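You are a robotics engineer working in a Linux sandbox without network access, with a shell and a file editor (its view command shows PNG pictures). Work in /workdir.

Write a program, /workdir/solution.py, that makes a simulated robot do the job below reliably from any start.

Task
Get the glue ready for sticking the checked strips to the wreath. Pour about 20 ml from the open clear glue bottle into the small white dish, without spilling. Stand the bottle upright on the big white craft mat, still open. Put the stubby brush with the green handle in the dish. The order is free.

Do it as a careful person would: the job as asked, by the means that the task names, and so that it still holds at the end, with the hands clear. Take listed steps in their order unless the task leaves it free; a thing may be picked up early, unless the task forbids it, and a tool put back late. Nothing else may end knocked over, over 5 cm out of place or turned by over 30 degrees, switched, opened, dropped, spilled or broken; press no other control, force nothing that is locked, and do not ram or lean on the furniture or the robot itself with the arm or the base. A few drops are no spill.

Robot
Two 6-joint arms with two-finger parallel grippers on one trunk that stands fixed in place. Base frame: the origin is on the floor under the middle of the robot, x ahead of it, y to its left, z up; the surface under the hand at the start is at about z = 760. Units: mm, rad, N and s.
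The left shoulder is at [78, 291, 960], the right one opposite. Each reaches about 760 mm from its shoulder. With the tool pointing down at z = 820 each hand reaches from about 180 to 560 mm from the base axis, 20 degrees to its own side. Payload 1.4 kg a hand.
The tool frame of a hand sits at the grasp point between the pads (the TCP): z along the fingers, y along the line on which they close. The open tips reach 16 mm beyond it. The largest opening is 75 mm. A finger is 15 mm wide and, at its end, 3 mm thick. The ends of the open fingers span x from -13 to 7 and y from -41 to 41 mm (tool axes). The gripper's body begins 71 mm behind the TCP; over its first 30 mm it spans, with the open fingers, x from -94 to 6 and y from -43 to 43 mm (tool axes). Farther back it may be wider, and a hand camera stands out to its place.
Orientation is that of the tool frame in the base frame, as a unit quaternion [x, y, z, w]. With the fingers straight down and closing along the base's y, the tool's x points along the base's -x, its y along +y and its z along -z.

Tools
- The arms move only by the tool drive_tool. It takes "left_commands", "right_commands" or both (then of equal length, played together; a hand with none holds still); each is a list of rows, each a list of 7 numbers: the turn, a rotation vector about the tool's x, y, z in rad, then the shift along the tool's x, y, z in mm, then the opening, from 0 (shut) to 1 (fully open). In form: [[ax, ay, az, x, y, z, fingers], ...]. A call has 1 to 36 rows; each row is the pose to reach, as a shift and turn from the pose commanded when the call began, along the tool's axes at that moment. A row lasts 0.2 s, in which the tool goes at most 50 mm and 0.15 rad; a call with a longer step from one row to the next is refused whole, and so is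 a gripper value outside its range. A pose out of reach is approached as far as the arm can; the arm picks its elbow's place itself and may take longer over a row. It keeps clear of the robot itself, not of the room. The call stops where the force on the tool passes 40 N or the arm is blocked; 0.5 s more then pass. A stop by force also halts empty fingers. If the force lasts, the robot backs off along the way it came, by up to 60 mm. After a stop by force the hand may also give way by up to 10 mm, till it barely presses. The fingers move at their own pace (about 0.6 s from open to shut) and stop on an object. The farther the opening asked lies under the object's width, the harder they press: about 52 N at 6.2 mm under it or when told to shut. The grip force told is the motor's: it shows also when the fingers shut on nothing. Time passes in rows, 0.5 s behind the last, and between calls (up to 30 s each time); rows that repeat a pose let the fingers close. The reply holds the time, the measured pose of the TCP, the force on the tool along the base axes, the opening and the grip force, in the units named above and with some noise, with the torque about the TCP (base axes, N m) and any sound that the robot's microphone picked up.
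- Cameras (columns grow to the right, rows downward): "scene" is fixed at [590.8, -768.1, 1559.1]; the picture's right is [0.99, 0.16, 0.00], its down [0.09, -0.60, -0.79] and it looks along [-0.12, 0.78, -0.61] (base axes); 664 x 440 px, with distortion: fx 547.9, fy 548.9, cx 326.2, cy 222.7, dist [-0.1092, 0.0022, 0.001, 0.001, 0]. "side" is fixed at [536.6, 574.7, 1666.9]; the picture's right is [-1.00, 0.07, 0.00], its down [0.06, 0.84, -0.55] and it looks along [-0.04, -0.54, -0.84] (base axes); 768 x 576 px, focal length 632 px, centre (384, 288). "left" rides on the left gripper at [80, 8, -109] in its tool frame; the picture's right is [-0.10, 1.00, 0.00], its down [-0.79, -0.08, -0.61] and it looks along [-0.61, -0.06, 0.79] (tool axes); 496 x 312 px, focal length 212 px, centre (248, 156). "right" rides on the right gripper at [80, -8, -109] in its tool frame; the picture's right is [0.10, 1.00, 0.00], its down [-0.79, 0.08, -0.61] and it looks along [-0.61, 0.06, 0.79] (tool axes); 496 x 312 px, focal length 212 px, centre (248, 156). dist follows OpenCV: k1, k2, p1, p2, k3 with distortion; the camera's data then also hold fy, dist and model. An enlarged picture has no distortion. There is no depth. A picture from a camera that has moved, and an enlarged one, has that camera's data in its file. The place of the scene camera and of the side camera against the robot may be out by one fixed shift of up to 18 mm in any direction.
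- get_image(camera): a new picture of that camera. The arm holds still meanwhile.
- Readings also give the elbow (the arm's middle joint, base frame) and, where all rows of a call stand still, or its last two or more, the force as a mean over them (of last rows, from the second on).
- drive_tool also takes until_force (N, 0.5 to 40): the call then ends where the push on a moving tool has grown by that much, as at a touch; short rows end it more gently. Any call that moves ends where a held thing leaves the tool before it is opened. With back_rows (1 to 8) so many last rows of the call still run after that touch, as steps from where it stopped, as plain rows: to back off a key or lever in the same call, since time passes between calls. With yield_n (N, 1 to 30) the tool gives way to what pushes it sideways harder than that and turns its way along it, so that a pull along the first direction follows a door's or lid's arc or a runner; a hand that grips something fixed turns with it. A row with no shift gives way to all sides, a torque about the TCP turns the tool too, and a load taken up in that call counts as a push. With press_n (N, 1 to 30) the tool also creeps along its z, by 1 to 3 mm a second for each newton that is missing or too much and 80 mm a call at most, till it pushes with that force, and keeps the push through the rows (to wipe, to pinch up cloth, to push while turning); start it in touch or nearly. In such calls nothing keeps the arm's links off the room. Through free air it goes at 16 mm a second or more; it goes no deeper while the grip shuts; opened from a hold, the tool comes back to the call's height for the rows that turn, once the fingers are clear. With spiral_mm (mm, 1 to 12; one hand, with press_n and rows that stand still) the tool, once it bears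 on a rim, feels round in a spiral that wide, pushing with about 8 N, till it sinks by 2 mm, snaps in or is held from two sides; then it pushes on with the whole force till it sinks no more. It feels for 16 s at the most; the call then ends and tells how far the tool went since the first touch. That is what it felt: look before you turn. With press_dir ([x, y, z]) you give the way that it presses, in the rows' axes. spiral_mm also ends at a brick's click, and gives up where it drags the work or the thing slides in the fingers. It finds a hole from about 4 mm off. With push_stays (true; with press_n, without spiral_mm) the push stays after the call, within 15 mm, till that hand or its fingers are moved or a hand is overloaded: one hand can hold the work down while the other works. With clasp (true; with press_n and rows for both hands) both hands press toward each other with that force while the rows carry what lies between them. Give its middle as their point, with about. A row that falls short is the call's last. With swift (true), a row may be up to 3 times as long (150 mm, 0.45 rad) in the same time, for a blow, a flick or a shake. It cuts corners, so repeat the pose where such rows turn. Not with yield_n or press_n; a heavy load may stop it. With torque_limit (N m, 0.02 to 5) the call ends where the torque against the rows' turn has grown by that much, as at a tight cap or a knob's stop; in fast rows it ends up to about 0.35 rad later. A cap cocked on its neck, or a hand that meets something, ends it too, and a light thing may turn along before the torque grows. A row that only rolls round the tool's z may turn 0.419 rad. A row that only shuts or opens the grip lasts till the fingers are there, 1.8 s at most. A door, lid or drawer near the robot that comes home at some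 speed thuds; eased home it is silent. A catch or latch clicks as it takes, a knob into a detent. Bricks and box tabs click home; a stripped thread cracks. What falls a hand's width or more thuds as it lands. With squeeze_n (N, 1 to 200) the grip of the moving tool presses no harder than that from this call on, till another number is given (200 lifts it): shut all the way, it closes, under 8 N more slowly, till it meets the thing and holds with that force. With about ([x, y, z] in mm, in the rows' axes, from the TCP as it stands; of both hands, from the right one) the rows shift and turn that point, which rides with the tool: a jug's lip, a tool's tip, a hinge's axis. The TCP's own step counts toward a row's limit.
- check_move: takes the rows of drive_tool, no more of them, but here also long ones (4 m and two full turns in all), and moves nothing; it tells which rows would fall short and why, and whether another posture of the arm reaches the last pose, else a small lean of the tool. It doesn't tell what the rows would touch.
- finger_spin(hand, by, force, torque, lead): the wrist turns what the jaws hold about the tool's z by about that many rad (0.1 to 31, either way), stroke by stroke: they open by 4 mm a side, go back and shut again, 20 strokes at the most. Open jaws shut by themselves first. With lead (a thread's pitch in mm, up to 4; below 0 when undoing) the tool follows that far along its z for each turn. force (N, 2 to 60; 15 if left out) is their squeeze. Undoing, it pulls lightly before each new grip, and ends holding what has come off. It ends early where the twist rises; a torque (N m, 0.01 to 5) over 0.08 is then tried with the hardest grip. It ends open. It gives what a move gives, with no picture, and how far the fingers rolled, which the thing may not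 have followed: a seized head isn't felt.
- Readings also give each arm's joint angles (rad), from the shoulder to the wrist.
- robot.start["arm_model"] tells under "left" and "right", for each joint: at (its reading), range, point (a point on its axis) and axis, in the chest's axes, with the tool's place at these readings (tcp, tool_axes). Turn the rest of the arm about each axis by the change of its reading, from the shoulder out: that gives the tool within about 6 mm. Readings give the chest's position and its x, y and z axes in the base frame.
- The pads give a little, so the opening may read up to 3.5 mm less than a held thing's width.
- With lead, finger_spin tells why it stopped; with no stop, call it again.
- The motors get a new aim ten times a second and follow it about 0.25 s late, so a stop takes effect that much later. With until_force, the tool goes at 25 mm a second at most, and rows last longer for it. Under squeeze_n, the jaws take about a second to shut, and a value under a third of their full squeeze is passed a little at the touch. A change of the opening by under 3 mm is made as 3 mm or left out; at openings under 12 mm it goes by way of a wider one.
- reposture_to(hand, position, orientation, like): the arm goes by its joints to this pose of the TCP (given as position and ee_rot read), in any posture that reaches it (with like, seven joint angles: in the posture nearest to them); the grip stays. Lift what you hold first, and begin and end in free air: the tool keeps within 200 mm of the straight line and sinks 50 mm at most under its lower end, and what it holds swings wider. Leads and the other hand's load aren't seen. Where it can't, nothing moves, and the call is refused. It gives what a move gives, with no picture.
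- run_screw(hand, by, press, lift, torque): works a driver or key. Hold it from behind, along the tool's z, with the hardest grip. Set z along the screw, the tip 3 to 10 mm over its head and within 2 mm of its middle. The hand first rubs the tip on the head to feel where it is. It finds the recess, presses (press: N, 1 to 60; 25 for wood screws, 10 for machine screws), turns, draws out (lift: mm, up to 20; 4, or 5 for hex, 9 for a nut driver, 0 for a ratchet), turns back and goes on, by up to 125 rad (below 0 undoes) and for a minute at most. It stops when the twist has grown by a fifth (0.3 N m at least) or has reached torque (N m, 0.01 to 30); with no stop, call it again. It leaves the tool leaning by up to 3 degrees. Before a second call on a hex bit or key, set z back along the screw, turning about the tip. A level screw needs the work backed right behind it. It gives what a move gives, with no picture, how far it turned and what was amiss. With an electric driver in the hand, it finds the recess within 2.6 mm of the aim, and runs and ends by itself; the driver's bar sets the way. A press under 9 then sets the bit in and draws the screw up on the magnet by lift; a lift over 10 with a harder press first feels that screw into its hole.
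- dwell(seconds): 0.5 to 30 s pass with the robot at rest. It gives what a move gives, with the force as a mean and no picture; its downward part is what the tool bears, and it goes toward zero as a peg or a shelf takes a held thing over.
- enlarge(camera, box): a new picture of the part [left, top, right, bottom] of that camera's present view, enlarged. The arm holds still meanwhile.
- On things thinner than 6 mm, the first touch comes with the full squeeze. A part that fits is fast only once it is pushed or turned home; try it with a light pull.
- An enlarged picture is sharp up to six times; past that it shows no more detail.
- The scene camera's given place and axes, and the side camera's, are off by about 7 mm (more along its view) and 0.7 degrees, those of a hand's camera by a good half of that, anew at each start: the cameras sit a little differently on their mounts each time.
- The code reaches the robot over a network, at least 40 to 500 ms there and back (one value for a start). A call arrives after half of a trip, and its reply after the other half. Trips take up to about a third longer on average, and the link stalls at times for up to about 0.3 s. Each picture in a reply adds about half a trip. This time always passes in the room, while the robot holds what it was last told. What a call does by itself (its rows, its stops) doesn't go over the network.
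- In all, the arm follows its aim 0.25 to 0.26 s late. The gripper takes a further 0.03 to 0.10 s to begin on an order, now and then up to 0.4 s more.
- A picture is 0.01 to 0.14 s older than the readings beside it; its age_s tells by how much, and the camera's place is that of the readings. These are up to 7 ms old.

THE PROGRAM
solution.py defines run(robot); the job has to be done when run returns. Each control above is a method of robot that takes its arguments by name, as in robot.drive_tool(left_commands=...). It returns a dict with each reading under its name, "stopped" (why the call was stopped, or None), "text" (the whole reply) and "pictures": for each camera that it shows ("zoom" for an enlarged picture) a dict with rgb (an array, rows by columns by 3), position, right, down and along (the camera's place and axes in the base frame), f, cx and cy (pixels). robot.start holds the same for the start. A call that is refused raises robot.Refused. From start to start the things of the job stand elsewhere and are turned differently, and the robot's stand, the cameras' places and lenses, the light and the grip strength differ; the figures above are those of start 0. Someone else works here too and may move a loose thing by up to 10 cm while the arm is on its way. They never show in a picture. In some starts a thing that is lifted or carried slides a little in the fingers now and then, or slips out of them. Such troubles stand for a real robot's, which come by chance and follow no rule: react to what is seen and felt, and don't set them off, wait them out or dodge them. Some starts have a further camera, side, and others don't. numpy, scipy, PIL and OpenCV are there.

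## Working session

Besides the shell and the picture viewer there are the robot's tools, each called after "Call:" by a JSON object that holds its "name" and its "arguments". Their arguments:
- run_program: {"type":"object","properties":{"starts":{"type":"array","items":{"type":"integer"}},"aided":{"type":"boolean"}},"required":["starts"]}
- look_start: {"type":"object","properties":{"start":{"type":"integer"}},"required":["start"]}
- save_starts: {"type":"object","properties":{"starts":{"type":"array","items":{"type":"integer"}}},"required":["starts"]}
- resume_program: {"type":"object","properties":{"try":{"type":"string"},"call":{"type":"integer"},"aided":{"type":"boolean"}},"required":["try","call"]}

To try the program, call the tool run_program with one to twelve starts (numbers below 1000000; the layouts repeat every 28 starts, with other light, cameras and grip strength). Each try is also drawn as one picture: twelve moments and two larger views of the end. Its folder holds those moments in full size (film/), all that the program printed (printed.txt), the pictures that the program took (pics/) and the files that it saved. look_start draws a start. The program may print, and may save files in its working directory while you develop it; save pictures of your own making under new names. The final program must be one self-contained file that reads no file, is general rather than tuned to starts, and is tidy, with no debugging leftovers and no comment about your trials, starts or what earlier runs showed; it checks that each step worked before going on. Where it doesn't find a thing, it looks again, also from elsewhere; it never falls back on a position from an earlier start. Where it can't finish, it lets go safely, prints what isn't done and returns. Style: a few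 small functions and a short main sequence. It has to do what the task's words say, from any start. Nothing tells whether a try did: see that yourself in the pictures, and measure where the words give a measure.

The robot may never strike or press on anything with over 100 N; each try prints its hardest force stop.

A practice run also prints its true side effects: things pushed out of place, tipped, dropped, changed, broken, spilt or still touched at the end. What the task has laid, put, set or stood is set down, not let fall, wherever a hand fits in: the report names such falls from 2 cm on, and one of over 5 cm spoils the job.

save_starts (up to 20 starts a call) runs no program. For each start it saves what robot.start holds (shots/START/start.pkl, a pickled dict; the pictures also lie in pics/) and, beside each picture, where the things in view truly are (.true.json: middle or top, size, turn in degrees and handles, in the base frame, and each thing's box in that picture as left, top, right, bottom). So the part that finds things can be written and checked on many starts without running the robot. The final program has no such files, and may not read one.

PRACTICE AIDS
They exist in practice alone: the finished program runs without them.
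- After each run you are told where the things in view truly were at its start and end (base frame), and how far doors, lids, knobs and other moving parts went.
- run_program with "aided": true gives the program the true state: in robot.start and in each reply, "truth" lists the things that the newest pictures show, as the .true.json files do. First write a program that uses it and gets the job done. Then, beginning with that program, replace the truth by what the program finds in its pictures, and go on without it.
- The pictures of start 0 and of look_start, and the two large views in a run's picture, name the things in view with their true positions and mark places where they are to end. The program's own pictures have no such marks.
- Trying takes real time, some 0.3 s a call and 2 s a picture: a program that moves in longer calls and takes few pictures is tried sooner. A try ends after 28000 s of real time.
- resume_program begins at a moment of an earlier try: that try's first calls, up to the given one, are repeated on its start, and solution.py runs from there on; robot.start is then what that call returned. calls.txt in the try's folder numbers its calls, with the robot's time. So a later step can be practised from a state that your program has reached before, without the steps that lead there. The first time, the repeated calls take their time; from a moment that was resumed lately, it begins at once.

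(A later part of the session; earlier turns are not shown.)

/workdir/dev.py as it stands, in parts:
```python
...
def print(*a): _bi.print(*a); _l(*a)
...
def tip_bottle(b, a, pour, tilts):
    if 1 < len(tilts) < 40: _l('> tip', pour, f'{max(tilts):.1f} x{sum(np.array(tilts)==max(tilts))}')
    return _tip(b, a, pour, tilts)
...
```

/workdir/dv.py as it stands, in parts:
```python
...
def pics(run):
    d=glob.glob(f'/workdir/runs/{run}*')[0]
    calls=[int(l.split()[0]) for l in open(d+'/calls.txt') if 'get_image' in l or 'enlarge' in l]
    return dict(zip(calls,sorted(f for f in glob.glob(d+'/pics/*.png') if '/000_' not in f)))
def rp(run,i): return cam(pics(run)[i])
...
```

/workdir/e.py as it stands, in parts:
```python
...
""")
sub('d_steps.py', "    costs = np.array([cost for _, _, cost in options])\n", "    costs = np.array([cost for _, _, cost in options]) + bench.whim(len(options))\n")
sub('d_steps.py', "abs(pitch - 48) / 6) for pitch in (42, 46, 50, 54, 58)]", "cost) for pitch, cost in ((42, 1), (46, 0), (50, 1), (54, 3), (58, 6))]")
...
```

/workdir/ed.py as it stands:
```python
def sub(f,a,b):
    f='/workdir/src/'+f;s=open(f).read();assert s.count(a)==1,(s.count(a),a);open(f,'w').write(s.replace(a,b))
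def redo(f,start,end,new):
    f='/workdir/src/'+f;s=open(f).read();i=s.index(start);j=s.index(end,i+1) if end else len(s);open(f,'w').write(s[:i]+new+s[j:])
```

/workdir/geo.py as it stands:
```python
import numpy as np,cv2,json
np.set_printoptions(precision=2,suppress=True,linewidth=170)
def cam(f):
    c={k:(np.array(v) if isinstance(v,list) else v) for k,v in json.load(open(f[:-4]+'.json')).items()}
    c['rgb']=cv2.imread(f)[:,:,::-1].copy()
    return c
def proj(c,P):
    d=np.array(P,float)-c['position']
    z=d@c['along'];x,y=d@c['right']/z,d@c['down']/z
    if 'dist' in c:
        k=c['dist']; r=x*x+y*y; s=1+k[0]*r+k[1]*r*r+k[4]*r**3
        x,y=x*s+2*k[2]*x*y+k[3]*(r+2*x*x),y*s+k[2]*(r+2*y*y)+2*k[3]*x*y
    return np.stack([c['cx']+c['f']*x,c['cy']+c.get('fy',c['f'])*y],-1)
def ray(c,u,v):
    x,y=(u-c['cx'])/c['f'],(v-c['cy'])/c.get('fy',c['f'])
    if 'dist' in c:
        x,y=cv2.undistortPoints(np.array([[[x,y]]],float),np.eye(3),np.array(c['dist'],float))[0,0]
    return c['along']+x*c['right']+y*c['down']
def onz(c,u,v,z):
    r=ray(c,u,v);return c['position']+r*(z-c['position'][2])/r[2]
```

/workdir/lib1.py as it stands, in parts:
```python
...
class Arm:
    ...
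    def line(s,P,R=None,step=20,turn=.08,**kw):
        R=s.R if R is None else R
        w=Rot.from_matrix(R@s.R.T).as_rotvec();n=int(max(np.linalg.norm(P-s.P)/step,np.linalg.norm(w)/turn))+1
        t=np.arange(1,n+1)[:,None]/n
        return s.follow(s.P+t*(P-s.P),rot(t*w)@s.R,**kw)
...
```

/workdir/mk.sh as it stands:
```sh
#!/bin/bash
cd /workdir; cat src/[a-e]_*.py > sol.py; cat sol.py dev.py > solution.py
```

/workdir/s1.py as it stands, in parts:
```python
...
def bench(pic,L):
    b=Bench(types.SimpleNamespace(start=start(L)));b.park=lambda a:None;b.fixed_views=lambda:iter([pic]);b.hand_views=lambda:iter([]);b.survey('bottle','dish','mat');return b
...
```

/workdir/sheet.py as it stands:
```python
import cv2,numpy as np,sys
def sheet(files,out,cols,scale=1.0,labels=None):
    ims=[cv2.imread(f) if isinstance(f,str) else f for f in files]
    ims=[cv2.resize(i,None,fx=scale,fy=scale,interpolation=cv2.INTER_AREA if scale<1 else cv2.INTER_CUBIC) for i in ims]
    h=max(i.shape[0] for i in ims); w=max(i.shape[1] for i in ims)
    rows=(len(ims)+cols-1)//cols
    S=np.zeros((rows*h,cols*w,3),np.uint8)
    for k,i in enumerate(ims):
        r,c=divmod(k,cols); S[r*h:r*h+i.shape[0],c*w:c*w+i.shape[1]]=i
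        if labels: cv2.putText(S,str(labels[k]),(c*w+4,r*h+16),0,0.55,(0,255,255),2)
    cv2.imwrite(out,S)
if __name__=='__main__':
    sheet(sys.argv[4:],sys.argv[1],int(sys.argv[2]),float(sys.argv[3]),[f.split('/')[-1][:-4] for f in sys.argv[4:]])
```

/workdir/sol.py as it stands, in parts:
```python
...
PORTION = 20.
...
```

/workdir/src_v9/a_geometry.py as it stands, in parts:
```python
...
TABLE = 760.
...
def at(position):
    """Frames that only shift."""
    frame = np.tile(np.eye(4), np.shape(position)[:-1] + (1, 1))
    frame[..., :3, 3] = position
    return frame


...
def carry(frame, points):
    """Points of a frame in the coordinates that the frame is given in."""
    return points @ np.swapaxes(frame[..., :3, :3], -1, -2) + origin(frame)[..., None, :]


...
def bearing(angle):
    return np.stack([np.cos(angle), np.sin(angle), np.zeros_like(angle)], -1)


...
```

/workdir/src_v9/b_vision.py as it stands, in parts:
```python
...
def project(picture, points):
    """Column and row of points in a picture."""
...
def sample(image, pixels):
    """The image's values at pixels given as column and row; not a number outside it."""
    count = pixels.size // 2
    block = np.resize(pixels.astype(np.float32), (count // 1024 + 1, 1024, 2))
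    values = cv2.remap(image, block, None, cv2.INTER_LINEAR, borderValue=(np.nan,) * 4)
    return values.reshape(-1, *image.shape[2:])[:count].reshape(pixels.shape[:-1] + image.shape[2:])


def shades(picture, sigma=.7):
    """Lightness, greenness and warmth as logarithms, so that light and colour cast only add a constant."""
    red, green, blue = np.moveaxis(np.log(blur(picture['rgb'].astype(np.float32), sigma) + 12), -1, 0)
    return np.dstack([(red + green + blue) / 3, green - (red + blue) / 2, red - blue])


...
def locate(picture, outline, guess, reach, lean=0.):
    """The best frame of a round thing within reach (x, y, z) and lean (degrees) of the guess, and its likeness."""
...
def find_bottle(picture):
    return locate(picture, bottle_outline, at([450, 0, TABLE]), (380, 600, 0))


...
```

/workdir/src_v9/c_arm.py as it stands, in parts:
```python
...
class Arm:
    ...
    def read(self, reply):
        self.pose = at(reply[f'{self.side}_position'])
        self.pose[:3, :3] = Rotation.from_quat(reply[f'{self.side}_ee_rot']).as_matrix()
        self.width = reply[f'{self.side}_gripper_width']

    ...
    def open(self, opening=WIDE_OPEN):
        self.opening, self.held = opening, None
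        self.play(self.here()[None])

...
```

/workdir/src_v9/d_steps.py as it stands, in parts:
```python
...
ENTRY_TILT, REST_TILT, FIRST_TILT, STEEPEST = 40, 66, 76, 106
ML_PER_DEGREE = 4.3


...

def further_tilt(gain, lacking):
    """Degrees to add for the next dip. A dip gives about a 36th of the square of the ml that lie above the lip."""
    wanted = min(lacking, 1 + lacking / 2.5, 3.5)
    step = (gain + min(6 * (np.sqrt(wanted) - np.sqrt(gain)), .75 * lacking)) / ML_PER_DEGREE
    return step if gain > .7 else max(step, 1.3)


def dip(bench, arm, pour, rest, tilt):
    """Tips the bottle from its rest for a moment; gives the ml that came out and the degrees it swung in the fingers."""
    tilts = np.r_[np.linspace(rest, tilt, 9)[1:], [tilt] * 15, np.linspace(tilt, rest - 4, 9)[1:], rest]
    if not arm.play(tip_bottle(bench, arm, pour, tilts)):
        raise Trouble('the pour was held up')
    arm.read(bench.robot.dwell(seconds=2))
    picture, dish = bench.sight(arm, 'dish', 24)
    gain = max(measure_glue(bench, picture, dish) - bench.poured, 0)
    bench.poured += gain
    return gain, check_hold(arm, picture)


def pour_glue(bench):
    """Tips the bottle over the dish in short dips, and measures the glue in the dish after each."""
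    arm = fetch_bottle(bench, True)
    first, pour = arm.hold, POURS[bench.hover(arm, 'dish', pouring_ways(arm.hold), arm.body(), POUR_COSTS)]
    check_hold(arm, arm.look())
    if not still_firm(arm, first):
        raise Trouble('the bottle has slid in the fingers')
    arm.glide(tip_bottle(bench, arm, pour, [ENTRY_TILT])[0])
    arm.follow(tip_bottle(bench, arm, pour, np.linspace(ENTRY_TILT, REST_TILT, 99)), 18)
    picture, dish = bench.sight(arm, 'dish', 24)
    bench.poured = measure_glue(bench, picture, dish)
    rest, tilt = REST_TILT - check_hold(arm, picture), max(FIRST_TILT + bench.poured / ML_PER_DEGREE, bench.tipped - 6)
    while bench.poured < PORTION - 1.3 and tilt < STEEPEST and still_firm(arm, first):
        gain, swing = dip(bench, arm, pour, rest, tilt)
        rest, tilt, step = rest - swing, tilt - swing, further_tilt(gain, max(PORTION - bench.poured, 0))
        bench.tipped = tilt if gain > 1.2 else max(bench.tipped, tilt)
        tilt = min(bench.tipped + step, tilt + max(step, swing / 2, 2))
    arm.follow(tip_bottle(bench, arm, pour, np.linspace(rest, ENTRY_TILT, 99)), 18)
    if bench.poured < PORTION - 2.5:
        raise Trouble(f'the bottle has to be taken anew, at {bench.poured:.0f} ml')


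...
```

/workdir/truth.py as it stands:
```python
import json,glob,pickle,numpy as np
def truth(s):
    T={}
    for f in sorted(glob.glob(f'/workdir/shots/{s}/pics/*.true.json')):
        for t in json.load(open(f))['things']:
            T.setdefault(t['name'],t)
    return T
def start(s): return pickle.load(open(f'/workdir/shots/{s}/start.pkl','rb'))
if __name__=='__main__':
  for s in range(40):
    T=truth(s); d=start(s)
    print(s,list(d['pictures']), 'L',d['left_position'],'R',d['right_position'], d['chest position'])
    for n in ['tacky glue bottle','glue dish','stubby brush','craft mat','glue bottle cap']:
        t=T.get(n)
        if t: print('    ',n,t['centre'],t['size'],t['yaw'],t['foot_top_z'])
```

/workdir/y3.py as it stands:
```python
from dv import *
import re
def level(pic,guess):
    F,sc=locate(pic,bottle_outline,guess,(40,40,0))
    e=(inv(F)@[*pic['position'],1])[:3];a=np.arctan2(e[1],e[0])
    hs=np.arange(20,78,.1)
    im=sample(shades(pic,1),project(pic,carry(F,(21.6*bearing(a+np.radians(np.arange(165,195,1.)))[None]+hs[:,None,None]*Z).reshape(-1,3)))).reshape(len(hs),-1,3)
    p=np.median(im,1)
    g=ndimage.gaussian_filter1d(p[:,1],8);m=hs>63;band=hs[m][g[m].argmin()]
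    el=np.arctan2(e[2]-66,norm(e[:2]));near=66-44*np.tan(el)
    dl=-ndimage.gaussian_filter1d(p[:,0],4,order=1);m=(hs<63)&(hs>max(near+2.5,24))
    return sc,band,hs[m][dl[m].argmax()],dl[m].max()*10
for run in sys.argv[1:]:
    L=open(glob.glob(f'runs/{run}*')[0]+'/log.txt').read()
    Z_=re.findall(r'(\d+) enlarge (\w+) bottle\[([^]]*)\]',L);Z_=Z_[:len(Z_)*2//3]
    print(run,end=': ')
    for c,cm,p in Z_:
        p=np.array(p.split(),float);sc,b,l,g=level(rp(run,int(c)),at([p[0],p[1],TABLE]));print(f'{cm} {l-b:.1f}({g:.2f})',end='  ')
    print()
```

```bash
cd /workdir; grep -c "brush left" runs/03*/log.txt | awk -F: '{s+=$2} END {print "brush slips",s}'; for d in runs/03[34]*; do ls $d/pics | grep -q 000_side || echo -n "${d#runs/} "; done; echo; ls runs/034_start280 runs/034_start280/film; ls runs/034_start280/pics | grep png | tr '\n' ' '; head -3 runs/034_start280/calls.txt; python3 -c "
import cv2,glob
print({cv2.imread(f).shape for f in glob.glob('runs/034_start280/film/*.png')})"
```

```text
brush slips 8

runs/034_start280:
calls.txt
film
film.png
log.txt
pics
printed.txt
solution.py

runs/034_start280/film:
00_0s.png
01_19s.png
02_32s.png
03_60s.png
04_84s.png
05_122s.png
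06_147s.png
07_184s.png
08_208s.png
09_231s.png
10_257s.png
11_296s.png
000_left.png 000_right.png 000_scene.png 000_side.png 004_scene.png 008_right.png 011_right.png 013_right.png 018_right.png 022_right.png 023_right.png 027_right.png 031_right.png 035_right.png 039_right.png 043_right.png 047_right.png 051_right.png 055_right.png 059_right.png 063_right.png 067_right.png 071_right.png 079_right.png 083_scene.png 084_scene.png 087_left.png 090_left.png 097_left.png 106_left.png 108_left.png 120_left.png 1 5.0 s drive_tool
2 9.6 s drive_tool
3 9.8 s get_image
{(400, 640, 3)}
```

```bash
cd /workdir; grep -c "brush left" runs/03*/log.txt | grep -v ":0"; ls shots/*/pics/000_side.png | wc -l; ls -d shots/* | wc -l; for d in runs/0[23]*; do ls $d/pics | grep -q 000_side || echo -n "${d#runs/} "; done; echo; cat > s5.py <<'E'
from dv import *
import re
from multiprocessing import Pool
def level(pic,guess):
    F,sc=locate(pic,bottle_outline,guess,(30,30,0))
    e=(inv(F)@[*pic['position'],1])[:3];a=np.arctan2(e[1],e[0])
    hs=np.arange(15,78,.1)
    big=shades(pic,.4)
    im=sample(big,project(pic,carry(F,(21.6*bearing(a+np.radians(np.arange(155,205,1.)))[None]+hs[:,None,None]*Z).reshape(-1,3)))).reshape(len(hs),-1,3)
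    p=np.mean(im,1)
    dl=-ndimage.gaussian_filter1d(p[:,0],8,order=1);m=(hs<63)&(hs>22)
    return hs[m][dl[m].argmax()]-66,dl[m].max()*10
def one(run):
    P=pics(run);d=f'runs/{run}/pics/'
    first=[f for k,f in P.items() if 'scene' in f][0];last=[f for k,f in P.items() if 'scene' in f][-1]
    o=run
    for f in first,last:
        pic=cam(f);F,_=find_bottle(pic);l,g=level(pic,F);o+=f' {l:.1f}({g:.2f})'
    return o
if __name__=='__main__':
    for o in Pool(2).map(one,sys.argv[1:]): print(o)
E
python3 s5.py 032_start120 032_start122 032_start131 032_start34 032_start94 032_start87
```

```text
runs/033_start209/log.txt:1
runs/033_start220/log.txt:1
runs/034_start280/log.txt:1
runs/034_start281/log.txt:1
runs/034_start285/log.txt:2
runs/034_start287/log.txt:1
runs/034_start289/log.txt:1
79
79
020_start22 025_start48 
032_start120 -32.7(0.13) -40.1(0.20)
032_start122 -8.9(0.09) -42.4(0.08)
032_start131 -20.7(0.10) -41.6(0.12)
032_start34 -31.8(0.19) -31.7(0.18)
032_start94 -17.8(0.06) -29.9(0.05)
032_start87 -19.1(0.04) -30.6(0.04)
```

```bash
cd /workdir; cat > s6.py <<'E'
import glob,re
T={'bottle':.5,'dish':.8,'mat':.5,'brush':.5};n=0
for f in sorted(glob.glob('runs/029*/log.txt')+glob.glob('runs/03*/log.txt')):
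    if '222' in f: continue
    L=open(f).read().split('\n');o=[]
    for i,l in enumerate(L):
        if re.match(r'\d+ get_image scene',l):
            s={}
            for k in L[i+1:i+4]:
                m=re.match(r'> (?:locate |find_)(\w+) (\S+)',k)
                if not m: break
                s[m[1]]=float(m[2])/T[m[1]]
            n+=bool(s)
            if s and min(s.values())<1.12: o.append(l.split()[0]+':'+','.join(f'{k}={v:.2f}' for k,v in s.items() if v<1.12))
    if o: print(f[5:-8],int(f[14:-8])%28,*o[:6])
print(n)
E
python3 s6.py
```

```text
029_start102 18 5:mat=1.08 28:mat=1.06 59:mat=1.06 76:mat=1.10 93:dish=0.92,mat=1.06 159:mat=1.06
029_start105 21 140:bottle=0.90 156:bottle=0.88 181:bottle=0.88 197:bottle=0.88 220:bottle=0.84 236:bottle=0.80
029_start33 5 5:bottle=1.06
029_start94 10 303:bottle=1.10
032_start123 11 75:bottle=0.96
033_start204 8 21:bottle=1.04
033_start220 24 71:bottle=0.82 73:bottle=0.84
034_start291 11 3:bottle=0.96
034_start295 15 3:dish=1.02 65:dish=1.05 67:dish=1.05
230
```

```bash
cd /workdir; ./mk.sh; cat >> solution.py <<'E'
_run2 = run
def run(robot):
    robot.start['pictures'].pop('side', None)
    _run2(robot)
E
```

```text
(no output)
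```

Call:
{"name": "run_program", "arguments": {"starts": [220,291,217], "aided": false}}

```text
start 220: the program ran to its end; ended at 554 s after 166 calls; force stops 0; side effects: none; picture: runs/035_start220/film.png
truly, at the start (base frame, mm): tacky glue bottle middle [387.0, 185.0, 818.0], turned 147.0 degrees; glue dish middle [223.0, 222.0, 775.0], turned 20.0 degrees; craft mat middle [446.0, 520.0, 761.0], turned -45.0 degrees; stubby brush middle [228.0, 15.0, 767.0], turned -15.0 degrees; spring clamp middle [133.0, 423.0, 765.0], turned -30.0 degrees; glue bottle cap middle [375.0, -21.0, 779.0], turned -45.0 degrees; fifth clamp jaw middle [137.0, 436.0, 765.0], turned to -0.0 degrees (shut 0.0, open 34.0); spring clamp middle [101.0, 483.0, 765.0], turned 21.0 degrees; fourth clamp jaw middle [93.0, 494.0, 765.0], turned to -0.0 degrees (shut 0.0, open 34.0); near fabric edge middle [363.0, 564.0, 771.0], its own corners [[344.0, 560.0, 764.0], [445.0, 390.0, 763.0], [478.0, 414.0, 765.0], [372.0, 575.0, 772.0]], 67% lying open; spring clamp middle [58.0, 516.0, 765.0], turned 67.0 degrees; thread tangle middle [500.0, 494.0, 764.0]; third clamp jaw middle [45.0, 518.0, 765.0], turned to -0.0 degrees (shut 0.0, open 34.0); check fabric middle [411.0, 581.0, 774.0], its own corners [[373.0, 575.0, 772.0], [478.0, 415.0, 767.0], [521.0, 414.0, 771.0], [427.0, 590.0, 779.0]], 48% lying open; loose thread middle [522.0, 506.0, 763.0]; far fabric edge middle [454.0, 584.0, 773.0], its own corners [[427.0, 590.0, 780.0], [522.0, 415.0, 772.0], [547.0, 432.0, 766.0], [462.0, 593.0, 763.0]], 47% lying open
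truly, at the end (base frame, mm): tacky glue bottle middle [215.0, 592.0, 820.0], turned 85.0 degrees; glue dish middle [223.0, 222.0, 775.0], turned 20.0 degrees; craft mat middle [446.0, 522.0, 761.0], turned -45.0 degrees; stubby brush middle [221.0, 232.0, 785.0], turned -91.0 degrees; spring clamp middle [23.0, 559.0, 765.0], turned 33.0 degrees; second clamp jaw middle [13.0, 569.0, 765.0], turned to -0.0 degrees (shut 0.0, open 34.0); spring clamp middle [-13.0, 593.0, 765.0], turned 55.0 degrees; first clamp jaw middle [-26.0, 597.0, 765.0], turned to -0.0 degrees (shut 0.0, open 34.0); third clamp jaw middle [45.0, 518.0, 765.0], turned to -0.0 degrees (shut 0.0, open 34.0); spring clamp middle [58.0, 516.0, 765.0], turned 67.0 degrees; fourth clamp jaw middle [93.0, 494.0, 765.0], turned to -0.0 degrees (shut 0.0, open 34.0); spring clamp middle [101.0, 483.0, 765.0], turned 21.0 degrees; spring clamp middle [133.0, 423.0, 765.0], turned -30.0 degrees; fifth clamp jaw middle [137.0, 436.0, 765.0], turned to -0.0 degrees (shut 0.0, open 34.0); wire wreath ring middle [-71.0, 750.0, 767.0], turned -33.0 degrees; near fabric edge middle [362.0, 566.0, 771.0], its own corners [[344.0, 562.0, 764.0], [444.0, 392.0, 763.0], [477.0, 416.0, 765.0], [372.0, 576.0, 772.0]], 67% lying open
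truly, parts that move: fifth clamp jaw turns from 0 (shut) to 34 (open) degrees: -0 at the start, -0 to -0 on the way, -0 at the end; fourth clamp jaw turns from 0 (shut) to 34 (open) degrees: -0 at the start, -0 to -0 on the way, -0 at the end; third clamp jaw turns from 0 (shut) to 34 (open) degrees: -0 at the start, -0 to -0 on the way, -0 at the end; second clamp jaw turns from 0 (shut) to 34 (open) degrees: -0 at the start, -0 to -0 on the way, -0 at the end; first clamp jaw turns from 0 (shut) to 34 (open) degrees: -0 at the start, -0 to -0 on the way, -0 at the end; glue stick slides from 0 (shut) to 60 (open) mm: 0 at the start, 0 to 0 on the way, 0 at the end; glue gun trigger turns from 0 (shut) to 17 (open) degrees: -0 at the start, -0 to -0 on the way, -0 at the end; glue gun switch slides from 0 (shut) to 6 (open) mm: -0 at the start, -0 to -0 on the way, -0 at the end
pour_glue: the bottle has to be taken anew, at 14 ml
The dish holds about 19.7 ml of glue.

start 291: the program ran to its end; ended at 362 s after 114 calls; force stops 0; side effects: none; picture: runs/035_start291/film.png
truly, at the start (base frame, mm): tacky glue bottle middle [400.0, -322.0, 818.0], turned 171.0 degrees; glue dish middle [422.0, 25.0, 775.0], turned -35.0 degrees; craft mat middle [733.0, 2.0, 761.0], turned -90.0 degrees; stubby brush middle [293.0, -137.0, 767.0], turned 62.0 degrees; glue bottle cap middle [300.0, -330.0, 779.0], turned -90.0 degrees; spring clamp middle [443.0, 155.0, 765.0], turned -75.0 degrees; fifth clamp jaw middle [455.0, 162.0, 765.0], turned to -0.0 degrees (shut 0.0, open 34.0); glue stick middle [523.0, -398.0, 774.0], slid to 0.0 (shut 0.0, open 60.0); spring clamp middle [463.0, 220.0, 765.0], turned -24.0 degrees; fourth clamp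 jaw middle [465.0, 233.0, 765.0], turned to -0.0 degrees (shut 0.0, open 34.0); spring clamp middle [456.0, 273.0, 765.0], turned 22.0 degrees; third clamp jaw middle [448.0, 284.0, 765.0], turned to -0.0 degrees (shut 0.0, open 34.0); glue gun middle [636.0, -432.0, 774.0], turned 6.0 degrees; spring clamp middle [462.0, 329.0, 765.0], turned -12.0 degrees; clear ruler middle [673.0, -297.0, 763.0], turned -85.0 degrees; second clamp jaw middle [462.0, 343.0, 765.0], turned to -0.0 degrees (shut 0.0, open 34.0)
truly, at the end (base frame, mm): tacky glue bottle middle [593.0, -86.0, 820.0], turned -151.0 degrees; glue dish middle [421.0, 24.0, 775.0], turned -35.0 degrees; craft mat middle [733.0, 2.0, 761.0], turned -90.0 degrees; stubby brush middle [428.0, 15.0, 786.0], turned 143.0 degrees; glue bottle cap middle [300.0, -330.0, 779.0], turned -90.0 degrees
truly, parts that move: fifth clamp jaw turns from 0 (shut) to 34 (open) degrees: -0 at the start, -0 to -0 on the way, -0 at the end; glue stick slides from 0 (shut) to 60 (open) mm: 0 at the start, 0 to 0 on the way, 0 at the end; fourth clamp jaw turns from 0 (shut) to 34 (open) degrees: -0 at the start, -0 to -0 on the way, -0 at the end; third clamp jaw turns from 0 (shut) to 34 (open) degrees: -0 at the start, -0 to -0 on the way, -0 at the end; second clamp jaw turns from 0 (shut) to 34 (open) degrees: -0 at the start, -0 to -0 on the way, -0 at the end; first clamp jaw turns from 0 (shut) to 34 (open) degrees: -0 at the start, -0 to -0 on the way, -0 at the end; glue gun trigger turns from 0 (shut) to 17 (open) degrees: -0 at the start, -0 to -0 on the way, -0 at the end
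put_brush: the brush is not where it was seen
The dish holds about 24.2 ml of glue.

start 217: the program ran to its end; ended at 405 s after 130 calls; force stops 0; side effects: none; picture: runs/035_start217/film.png
truly, at the start (base frame, mm): tacky glue bottle middle [146.0, -469.0, 818.0], turned 3.0 degrees; glue dish middle [378.0, -195.0, 775.0], turned 105.0 degrees; craft mat middle [591.0, -517.0, 761.0], turned -135.0 degrees; stubby brush middle [206.0, -252.0, 767.0], turned -81.0 degrees; glue stick middle [159.0, -652.0, 774.0], slid to 0.0 (shut 0.0, open 60.0); glue gun middle [215.0, -756.0, 774.0], turned -39.0 degrees; glue gun switch middle [140.0, -743.0, 789.0], slid to -0.0 (shut 0.0, open 6.0); glue gun trigger middle [205.0, -737.0, 774.0], turned to -0.0 degrees (shut 0.0, open 17.0); clear ruler middle [337.0, -686.0, 763.0], turned -130.0 degrees
truly, at the end (base frame, mm): tacky glue bottle middle [372.0, -530.0, 820.0], turned 132.0 degrees; glue dish middle [378.0, -195.0, 775.0], turned 105.0 degrees; craft mat middle [591.0, -517.0, 761.0], turned -135.0 degrees; stubby brush middle [380.0, -186.0, 785.0], turned -101.0 degrees; glue bottle cap middle [50.0, -445.0, 779.0], turned -135.0 degrees; glue stick middle [159.0, -652.0, 774.0], slid to 0.0 (shut 0.0, open 60.0); glue gun middle [215.0, -756.0, 774.0], turned -39.0 degrees; glue gun trigger middle [205.0, -737.0, 774.0], turned to -0.0 degrees (shut 0.0, open 17.0); clear ruler middle [337.0, -686.0, 763.0], turned -130.0 degrees
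truly, parts that move: glue stick slides from 0 (shut) to 60 (open) mm: 0 at the start, 0 to 0 on the way, 0 at the end; glue gun switch slides from 0 (shut) to 6 (open) mm: -0 at the start, -0 to -0 on the way, -0 at the end; glue gun trigger turns from 0 (shut) to 17 (open) degrees: -0 at the start, -0 to -0 on the way, -0 at the end; fifth clamp jaw turns from 0 (shut) to 34 (open) degrees: -0 at the start, -0 to -0 on the way, -0 at the end; fourth clamp jaw turns from 0 (shut) to 34 (open) degrees: -0 at the start, -0 to -0 on the way, -0 at the end; third clamp jaw turns from 0 (shut) to 34 (open) degrees: -0 at the start, -0 to -0 on the way, -0 at the end; second clamp jaw turns from 0 (shut) to 34 (open) degrees: -0 at the start, -0 to -0 on the way, -0 at the end; first clamp jaw turns from 0 (shut) to 34 (open) degrees: -0 at the start, -0 to -0 on the way, -0 at the end
The dish holds about 19.1 ml of glue.
```

```bash
cd /workdir; ./mk.sh; cat > s7.py <<'E'
import re,sys,glob
for f in sorted(glob.glob('runs/02[689]*/log.txt')+glob.glob('runs/03*/log.txt')):
    s=[];t=None
    for l in open(f):
        if m:=re.match(r'> tip \[.*\] (\S+)',l): t=float(m[1])
        elif m:=re.match(r'> measure_glue (\S+)',l): s.append([t,float(m[1]),0]);t=None
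        elif (m:=re.match(r'> check_hold (\S+)',l)) and s and not s[-1][2]: s[-1][2]=float(m[1]) or .001
    if s and s[-1][1]>21.2: print(f[5:-8],' '.join(f'{t}:{v}({w:+.1f})' for t,v,w in s[-6:]))
E
python3 s7.py; python3 y3.py 026_start70 028_start33 2>&1 | tail -3
```

```text
026_start66 93.6:10.6(+0.9) 93.3:15.0(+1.3) 92.6:15.6(+3.5) 90.0:17.9(-1.4) 91.7:16.1(-0.4) 93.0:22.9(+0.2)
026_start75 85.2:1.2(+0.0) 86.6:3.4(-0.6) 88.2:5.1(+4.5) 85.4:5.1(-4.2) 92.2:17.9(+0.4) 91.7:25.5(+3.8)
028_start34 84.1:8.5(-2.2) 87.0:12.2(+0.0) 87.8:13.3(-0.2) 89.4:17.3(+1.1) 88.5:17.9(-5.6) 94.6:22.2(-1.3)
028_start75 86.2:3.7(-0.2) 87.2:5.6(+0.0) 88.3:12.7(+0.4) 88.5:13.9(-0.6) 90.4:16.1(+0.4) 90.7:24.2(+0.0)
029_start87 83.8:2.0(+0.6) 84.7:5.6(-1.7) 87.1:13.3(-0.9) 88.6:15.0(+0.0) 89.6:17.9(-1.5) 91.3:22.2(+1.5)
029_start97 86.9:10.1(+1.7) 85.8:12.7(-1.5) 88.2:13.3(-0.2) 89.7:17.9(+1.7) 87.9:17.9(-6.3) 95.2:23.5(+0.2)
032_start122 87.7:3.2(+0.0) 88.5:4.6(+1.1) 88.7:12.2(+0.0) 89.3:15.6(+0.0) 89.8:18.5(+2.9) 86.9:22.2(+0.0)
032_start94 90.4:16.1(+3.0) 88.2:16.1(+0.0) 89.5:15.6(+0.0) 90.8:17.9(+0.2) 91.0:18.5(+0.0) 92.3:21.6(-0.6)
033_start215 81.9:2.7(-0.2) 83.1:9.0(-0.2) 83.9:13.9(+0.0) 84.6:12.7(+0.0) 85.9:15.0(+0.4) 86.7:23.5(-0.4)
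033_start217 83.5:4.0(+1.1) 83.1:4.0(+0.0) 85.5:12.2(-1.5) 87.4:13.9(+2.7) 86.0:17.3(+0.9) 85.3:23.5(-1.0)
033_start227 82.4:11.7(+0.0) 84.4:11.7(+0.6) 85.7:11.7(+0.4) 86.8:17.3(-0.2) 87.0:16.1(+0.0) 88.3:22.2(+2.2)
034_start286 84.2:3.9(+1.5) 85.4:3.4(+0.0) 88.0:13.3(-0.4) 88.8:14.4(+0.0) 90.1:17.9(-0.6) 90.7:22.2(+0.0)
034_start289 84.3:4.0(+0.0) 85.2:4.0(+3.8) 84.1:11.7(+0.6) 84.0:15.0(-2.2) 86.9:18.5(-1.7) 88.5:21.6(-0.2)
035_start291 81.4:2.2(-2.1) 85.7:5.1(-0.2) 86.8:8.5(+0.0) 87.7:11.7(-0.2) 88.7:11.7(+0.0) 90.2:24.2(+2.2)
026_start70: side -8.6(0.33)  scene -8.8(0.14)  side -21.5(0.29)  scene -1.5(0.20)  
028_start33: side -7.3(0.33)  scene -7.2(0.20)  side -18.5(0.20)  scene -18.4(0.19)  
```

```bash
cd /workdir; cat > s8.py <<'E'
from dv import *
import re,pickle
from multiprocessing import Pool
exec(open('y3.py').read().split('for run in')[0].split('import re')[1])
def one(run):
    L=open(f'runs/{run}/log.txt').read()
    Z_=re.findall(r'(\d+) enlarge (\w+) bottle\[([^]]*)\]',L)
    if len(Z_)<6: return
    o=[]
    for c,cm,p in Z_[:4]:
        p=np.array(p.split(),float);sc,b,l,g=level(rp(run,int(c)),at([p[0],p[1],TABLE]));o.append((l-b,g))
    d=[o[k][0]-o[k+2][0] for k in (0,1)]
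    m=re.findall(r'measure_glue (\S+)',L)
    return run,float(m[-1]) if m else 0,d
if __name__=='__main__':
    runs=[d[5:] for p in ('026','028','029','032') for d in sorted(glob.glob(f'runs/{p}_*'))]
    R=[r for r in Pool(2).map(one,runs) if r];pickle.dump(R,open('vols.pkl','wb'))
    for r,g,d in sorted(R,key=lambda r:r[1]): print(r[:3]+'_'+r[9:],g,*[f'{1.48*x:.1f}' if 7<x<20 else '-' for x in d],end=' | ')
E
python3 s8.py
```

```text
032_130 0 - - | 026_57 19.1 19.1 18.5 | 026_59 19.1 17.8 16.4 | 026_70 19.1 19.1 - | 026_74 19.1 11.4 18.1 | 026_82 19.1 17.2 18.5 | 028_33 19.1 16.6 16.6 | 028_43 19.1 17.6 18.4 | 028_80 19.1 21.0 18.8 | 029_102 19.1 - 17.2 | 029_34 19.1 18.9 20.0 | 032_87 19.1 - 16.9 | 026_60 19.7 19.1 18.5 | 026_69 19.7 18.1 19.2 | 026_78 19.7 20.0 18.6 | 028_14 19.7 18.4 19.1 | 028_60 19.7 19.4 18.9 | 028_74 19.7 11.5 20.1 | 029_108 19.7 - 18.8 | 029_110 19.7 19.2 19.1 | 029_88 19.7 18.5 17.9 | 029_91 19.7 - 17.2 | 032_120 19.7 19.7 19.5 | 032_131 19.7 19.2 18.5 | 026_77 20.3 21.3 21.6 | 026_80 20.3 21.9 19.7 | 028_78 20.3 20.6 19.1 | 029_106 20.3 21.3 20.9 | 029_33 20.3 18.5 18.2 | 032_105 20.3 - 19.4 | 032_126 20.3 - 20.1 | 032_34 20.3 20.7 21.8 | 028_69 21.0 17.3 18.4 | 032_123 21.0 - 18.4 | 032_94 21.6 18.8 18.6 | 028_34 22.2 24.3 - | 029_87 22.2 - 19.4 | 032_122 22.2 19.2 20.0 | 026_66 22.9 22.6 22.2 | 029_97 23.5 23.8 23.7 | 028_75 24.2 21.2 21.2 | 026_75 25.5 22.2 22.1 | 
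```

```bash
cd /workdir; cat > s9.py <<'E'
import re,sys,glob,pickle,numpy as np,cv2
V={r:[1.48*x for x in d if 10<x<20] for r,g,d in pickle.load(open('vols.pkl','rb'))}
im=np.full((900,1500,3),255,np.uint8);k=0
for f in sorted(glob.glob('runs/02[689]*/log.txt')+glob.glob('runs/03*/log.txt')):
    s=[];t=None;tool=0;last=None;sw=0
    for l in open(f):
        if m:=re.match(r'> tip \[.*\] (\S+)',l):
            t=float(m[1]);tool+=0 if last is None else t-(last-sw);last=t
        elif m:=re.match(r'> gauge (\S+) (\S+)',l): raw=float(m[2])
        elif m:=re.match(r'> measure_glue (\S+)',l):
            if t is None: s=[];tool=0;last=None
            s.append((tool,float(m[1])));t=None
        elif m:=re.match(r'> check_hold (\S+)',l): sw=float(m[1])
    if len(s)<3 or s[0][1]>2: continue
    s=np.array(s);s=s[max((s[:,1]>.9).argmax()-1,0):];s[:,0]-=s[0,0]
    x0=20+(k%21)*66;y0=290+(k//21)*295;k+=1
    if k>63: break
    for v in 5,10,15,20,25: cv2.line(im,(0,y0-v*11),(1500,y0-v*11),(220,220,220))
    P=np.c_[x0+s[:,0]*12,y0-s[:,1]*11].astype(int);col=[(200,0,0),(0,0,200),(0,140,0)][k%3]
    cv2.polylines(im,[P],False,col);[cv2.circle(im,tuple(p.tolist()),3,col,-1) for p in P]
    if V.get(f[5:-8]): cv2.drawMarker(im,(int(P[-1,0]),int(y0-11*np.mean(V[f[5:-8]]))),col,1,9,2)
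cv2.imwrite('v/a.png',im)
E
python3 s9.py
```

```text
(no output)
```

View /workdir/v/a.png

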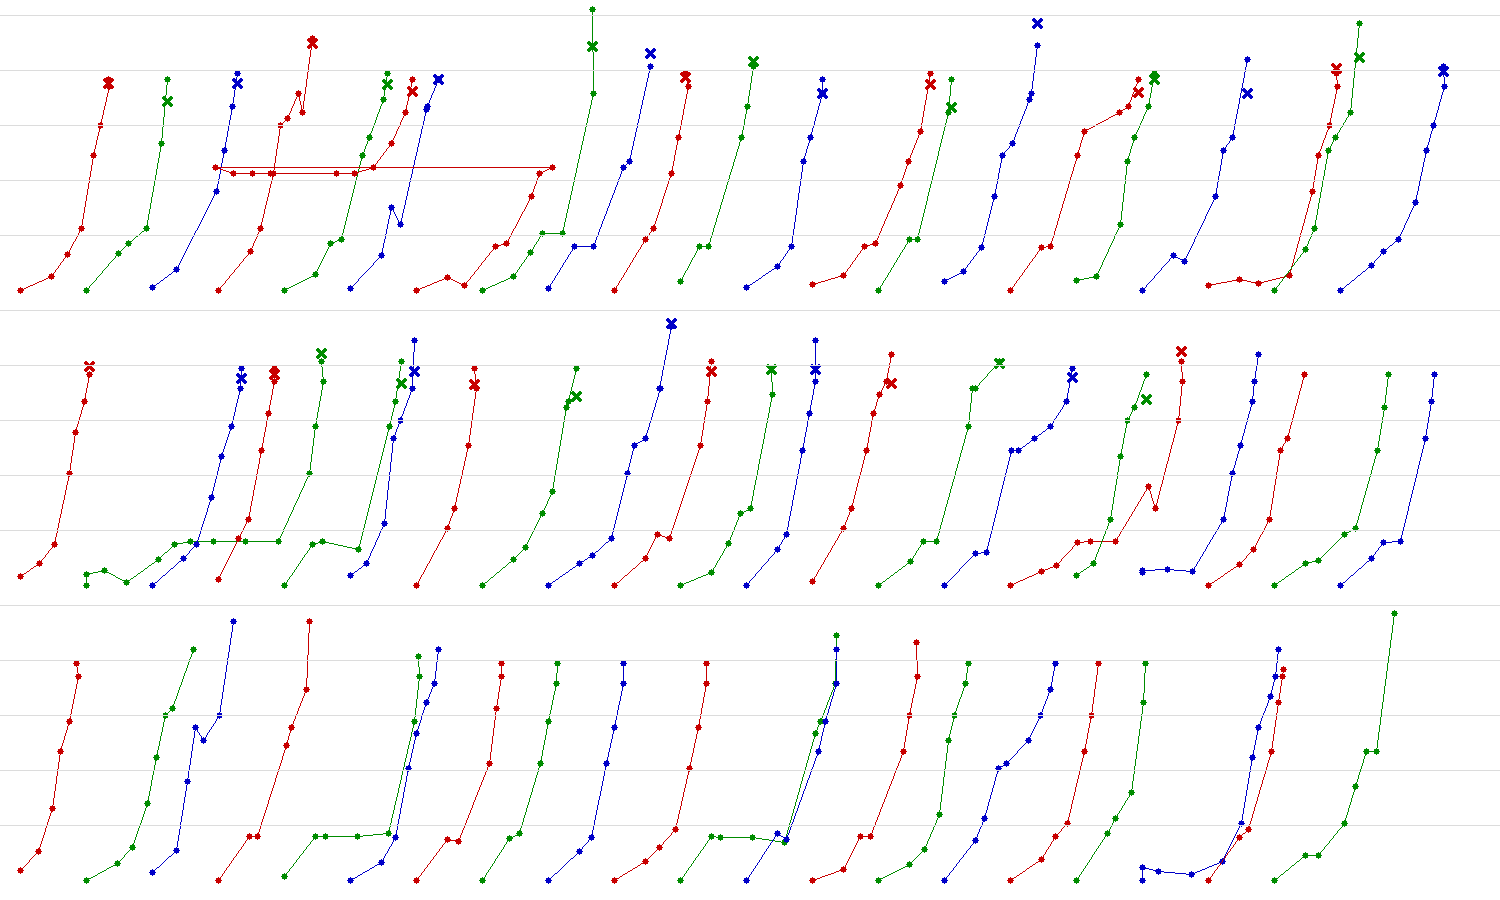

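```bash
cd /workdir; cat > s10.py <<'E'
import numpy as np
K=4.3
def old(gain,lack,share):
    w=min(lack,1+lack/2.5,3.5);s=(gain+min(6*(np.sqrt(w)-np.sqrt(gain)),.75*lack))/K
    return s if gain>.7 else max(s,1.3)
def mk(H,c,lo):
    def new(gain,lack,share):
        head=6*np.sqrt(gain/share)
        return (gain+np.clip(lack/c,lo,1)*(H-head))/K
    return new
def sim(r,ctl,sh,stop,dead):
    t0=r.uniform(76,87);ph=r.uniform(0,7);b=r.normal(.7,.6);true=0;poured=0;tipped=0;tilt=76;err=0;n=0;sw=0;fit=r.normal(0,.7);rate=r.uniform(.7,1.4)
    while poured<stop and n<40:
        n+=1;share=sh(20-poured);real=r.uniform(2,5)*(r.random()<.1)
        V=max(K*(tilt+fit+r.normal(0,.6)-real/2-t0)-true,1e-6);eff=max(share-dead,0)/(1-dead)
        true+=V-1/(1/V+rate*eff/25)
        g=true+b+r.normal(0,1)+1.4*np.sin(true*.9+ph);g=min(true*1.3,4) if true<6.5 else g
        gain=max(g-poured,0);poured+=gain
        f2=r.normal(0,.7);swing=real+f2-fit;fit=f2
        tilt-=swing;step=ctl(gain,max(20-poured,0),share)
        tipped=tilt if gain>1.2*share else max(tipped,tilt);tilt=min(tipped+step,tilt+max(step,swing/2,2))
    return true,n,poured
for name,ctl,sh,stop in [('old',old,lambda l:1,18.7),('old19.5',old,lambda l:1,19.5)]+[(f'H{H} c{c} lo{lo} d{d} m{m} s{s}',mk(H,c,lo),lambda l,d=d,m=m:np.clip(l/d,m,1),s) for H,c,lo,d,m,s in [(11,20,.3,14,.35,19.7),(11,20,.3,16,.3,20),(11,20,.4,16,.3,20),(11,20,.25,18,.3,20),(10,20,.3,16,.35,20),(11,24,.3,20,.3,20),(11,20,.3,20,.35,20)]]:
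    o=name
    for dead in 0,.2:
        r=np.random.default_rng(1);R=np.array([sim(r,ctl,sh,stop,dead) for _ in range(3000)])
        o+=f' | {R[:,0].mean():.1f} sd {R[:,0].std():.2f} >23 {np.mean(R[:,0]>23):.3f} <17 {np.mean(R[:,0]<17):.3f} n {R[:,1].mean():.1f}/{np.percentile(R[:,1],98):.0f} g {R[:,2].mean():.1f}'
    print(o)
E
python3 s10.py
```

```text
old | 19.9 sd 2.32 >23 0.100 <17 0.093 n 10.1/16 g 21.2 | 19.9 sd 2.32 >23 0.100 <17 0.093 n 10.1/16 g 21.2
old19.5 | 20.7 sd 2.28 >23 0.151 <17 0.039 n 10.4/17 g 22.0 | 20.7 sd 2.28 >23 0.151 <17 0.039 n 10.4/17 g 22.0
H11 c20 lo0.3 d14 m0.35 s19.7 | 20.0 sd 1.71 >23 0.041 <17 0.036 n 12.5/22 g 21.6 | 19.6 sd 1.61 >23 0.018 <17 0.051 n 13.6/24 g 21.4
H11 c20 lo0.3 d16 m0.3 s20 | 20.1 sd 1.71 >23 0.044 <17 0.034 n 13.1/24 g 21.8 | 19.7 sd 1.55 >23 0.018 <17 0.043 n 15.2/26 g 21.5
H11 c20 lo0.4 d16 m0.3 s20 | 20.1 sd 1.72 >23 0.056 <17 0.027 n 13.2/23 g 21.8 | 19.8 sd 1.60 >23 0.020 <17 0.041 n 14.8/25 g 21.6
H11 c20 lo0.25 d18 m0.3 s20 | 20.0 sd 1.65 >23 0.038 <17 0.030 n 13.7/25 g 21.7 | 19.7 sd 1.57 >23 0.016 <17 0.040 n 15.8/28 g 21.5
H10 c20 lo0.3 d16 m0.35 s20 | 20.2 sd 1.71 >23 0.047 <17 0.034 n 14.4/26 g 21.8 | 19.9 sd 1.57 >23 0.023 <17 0.035 n 15.9/28 g 21.6
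H11 c24 lo0.3 d20 m0.3 s20 | 20.1 sd 1.67 >23 0.043 <17 0.032 n 15.3/27 g 21.8 | 19.8 sd 1.56 >23 0.016 <17 0.043 n 17.4/29 g 21.5
H11 c20 lo0.3 d20 m0.35 s20 | 20.3 sd 1.72 >23 0.052 <17 0.028 n 13.7/24 g 21.9 | 20.0 sd 1.61 >23 0.032 <17 0.033 n 15.0/26 g 21.7
```

```bash
cd /workdir; python3 - <<'E'
from ed import *
sub('d_steps.py',"ML_PER_DEGREE = 4.3\n","ML_PER_DEGREE, ML_ABOVE_LIP = 4.3, 11.\n")
redo('d_steps.py',"def further_tilt","def dip",'''def further_tilt(gain, length, lacking):
    """Degrees to add for the next dip. A full dip gives about a 36th of the square of the ml that lie above the lip."""
    above = 6 * np.sqrt(gain / length)
    return (gain + max(lacking / PORTION, .3) * (ML_ABOVE_LIP - above)) / ML_PER_DEGREE


''')
sub('d_steps.py',"def dip(bench, arm, pour, rest, tilt):","def dip(bench, arm, pour, rest, tilt, length):")
sub('d_steps.py',"[tilt] * 15,","[tilt] * round(15 * length),")
sub('d_steps.py','''"""Tips the bottle over the dish in short dips, and measures the glue in the dish after each."""''','''"""Tips the bottle over the dish in ever shorter dips, and measures the glue in the dish after each."""''')
sub('d_steps.py',"bench.poured < PORTION - 1.3 and","bench.poured < PORTION - .5 and")
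sub('d_steps.py',"""        gain, swing = dip(bench, arm, pour, rest, tilt)
        rest, tilt, step = rest - swing, tilt - swing, further_tilt(gain, max(PORTION - bench.poured, 0))
        bench.tipped = tilt if gain > 1.2 else""","""        length = np.clip((PORTION - bench.poured) / 16, .35, 1)
        gain, swing = dip(bench, arm, pour, rest, tilt, length)
        rest, tilt, step = rest - swing, tilt - swing, further_tilt(gain, length, PORTION - bench.poured)
        bench.tipped = tilt if gain > 1.2 * length else""")
sub('d_steps.py',"if bench.poured < PORTION - 2.5:","if bench.poured < PORTION - 1.5:")
E
./mk.sh; sed -i 's/if 1 < len(tilts) < 40/if 1 < len(tilts) < 40/' dev.py; cat >> solution.py <<'E'
def put_brush(bench): pass
E
python3 -c "
import solution,numpy as np
print([1]*round(15*np.clip(7/16,.35,1)))"; sed -n '/^def further_tilt/,/^def bottle_is/p' sol.py
```

```text
[1, 1, 1, 1, 1, 1, 1]
def further_tilt(gain, length, lacking):
    """Degrees to add for the next dip. A full dip gives about a 36th of the square of the ml that lie above the lip."""
    above = 6 * np.sqrt(gain / length)
    return (gain + max(lacking / PORTION, .3) * (ML_ABOVE_LIP - above)) / ML_PER_DEGREE


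def dip(bench, arm, pour, rest, tilt, length):
    """Tips the bottle from its rest for a moment; gives the ml that came out and the degrees it swung in the fingers."""
    tilts = np.r_[np.linspace(rest, tilt, 9)[1:], [tilt] * round(15 * length), np.linspace(tilt, rest - 4, 9)[1:], rest]
    if not arm.play(tip_bottle(bench, arm, pour, tilts)):
        raise Trouble('the pour was held up')
    arm.read(bench.robot.dwell(seconds=2))
    picture, dish = bench.sight(arm, 'dish', 24)
    gain = max(measure_glue(bench, picture, dish) - bench.poured, 0)
    bench.poured += gain
    return gain, check_hold(arm, picture)


def pour_glue(bench):
    """Tips the bottle over the dish in ever shorter dips, and measures the glue in the dish after each."""
    arm = fetch_bottle(bench, True)
    first, pour = arm.hold, POURS[bench.hover(arm, 'dish', pouring_ways(arm.hold), arm.body(), POUR_COSTS)]
    check_hold(arm, arm.look())
    if not still_firm(arm, first):
        raise Trouble('the bottle has slid in the fingers')
    arm.glide(tip_bottle(bench, arm, pour, [ENTRY_TILT])[0])
    arm.follow(tip_bottle(bench, arm, pour, np.linspace(ENTRY_TILT, REST_TILT, 99)), 18)
    picture, dish = bench.sight(arm, 'dish', 24)
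    bench.poured = measure_glue(bench, picture, dish)
    rest, tilt = REST_TILT - check_hold(arm, picture), max(FIRST_TILT + bench.poured / ML_PER_DEGREE, bench.tipped - 6)
    while bench.poured < PORTION - .5 and tilt < STEEPEST and still_firm(arm, first):
        length = np.clip((PORTION - bench.poured) / 16, .35, 1)
        gain, swing = dip(bench, arm, pour, rest, tilt, length)
        rest, tilt, step = rest - swing, tilt - swing, further_tilt(gain, length, PORTION - bench.poured)
        bench.tipped = tilt if gain > 1.2 * length else max(bench.tipped, tilt)
        tilt = min(bench.tipped + step, tilt + max(step, swing / 2, 2))
    arm.follow(tip_bottle(bench, arm, pour, np.linspace(rest, ENTRY_TILT, 99)), 18)
    if bench.poured < PORTION - 1.5:
        raise Trouble(f'the bottle has to be taken anew, at {bench.poured:.0f} ml')


def bottle_is_on_mat(bench):
```

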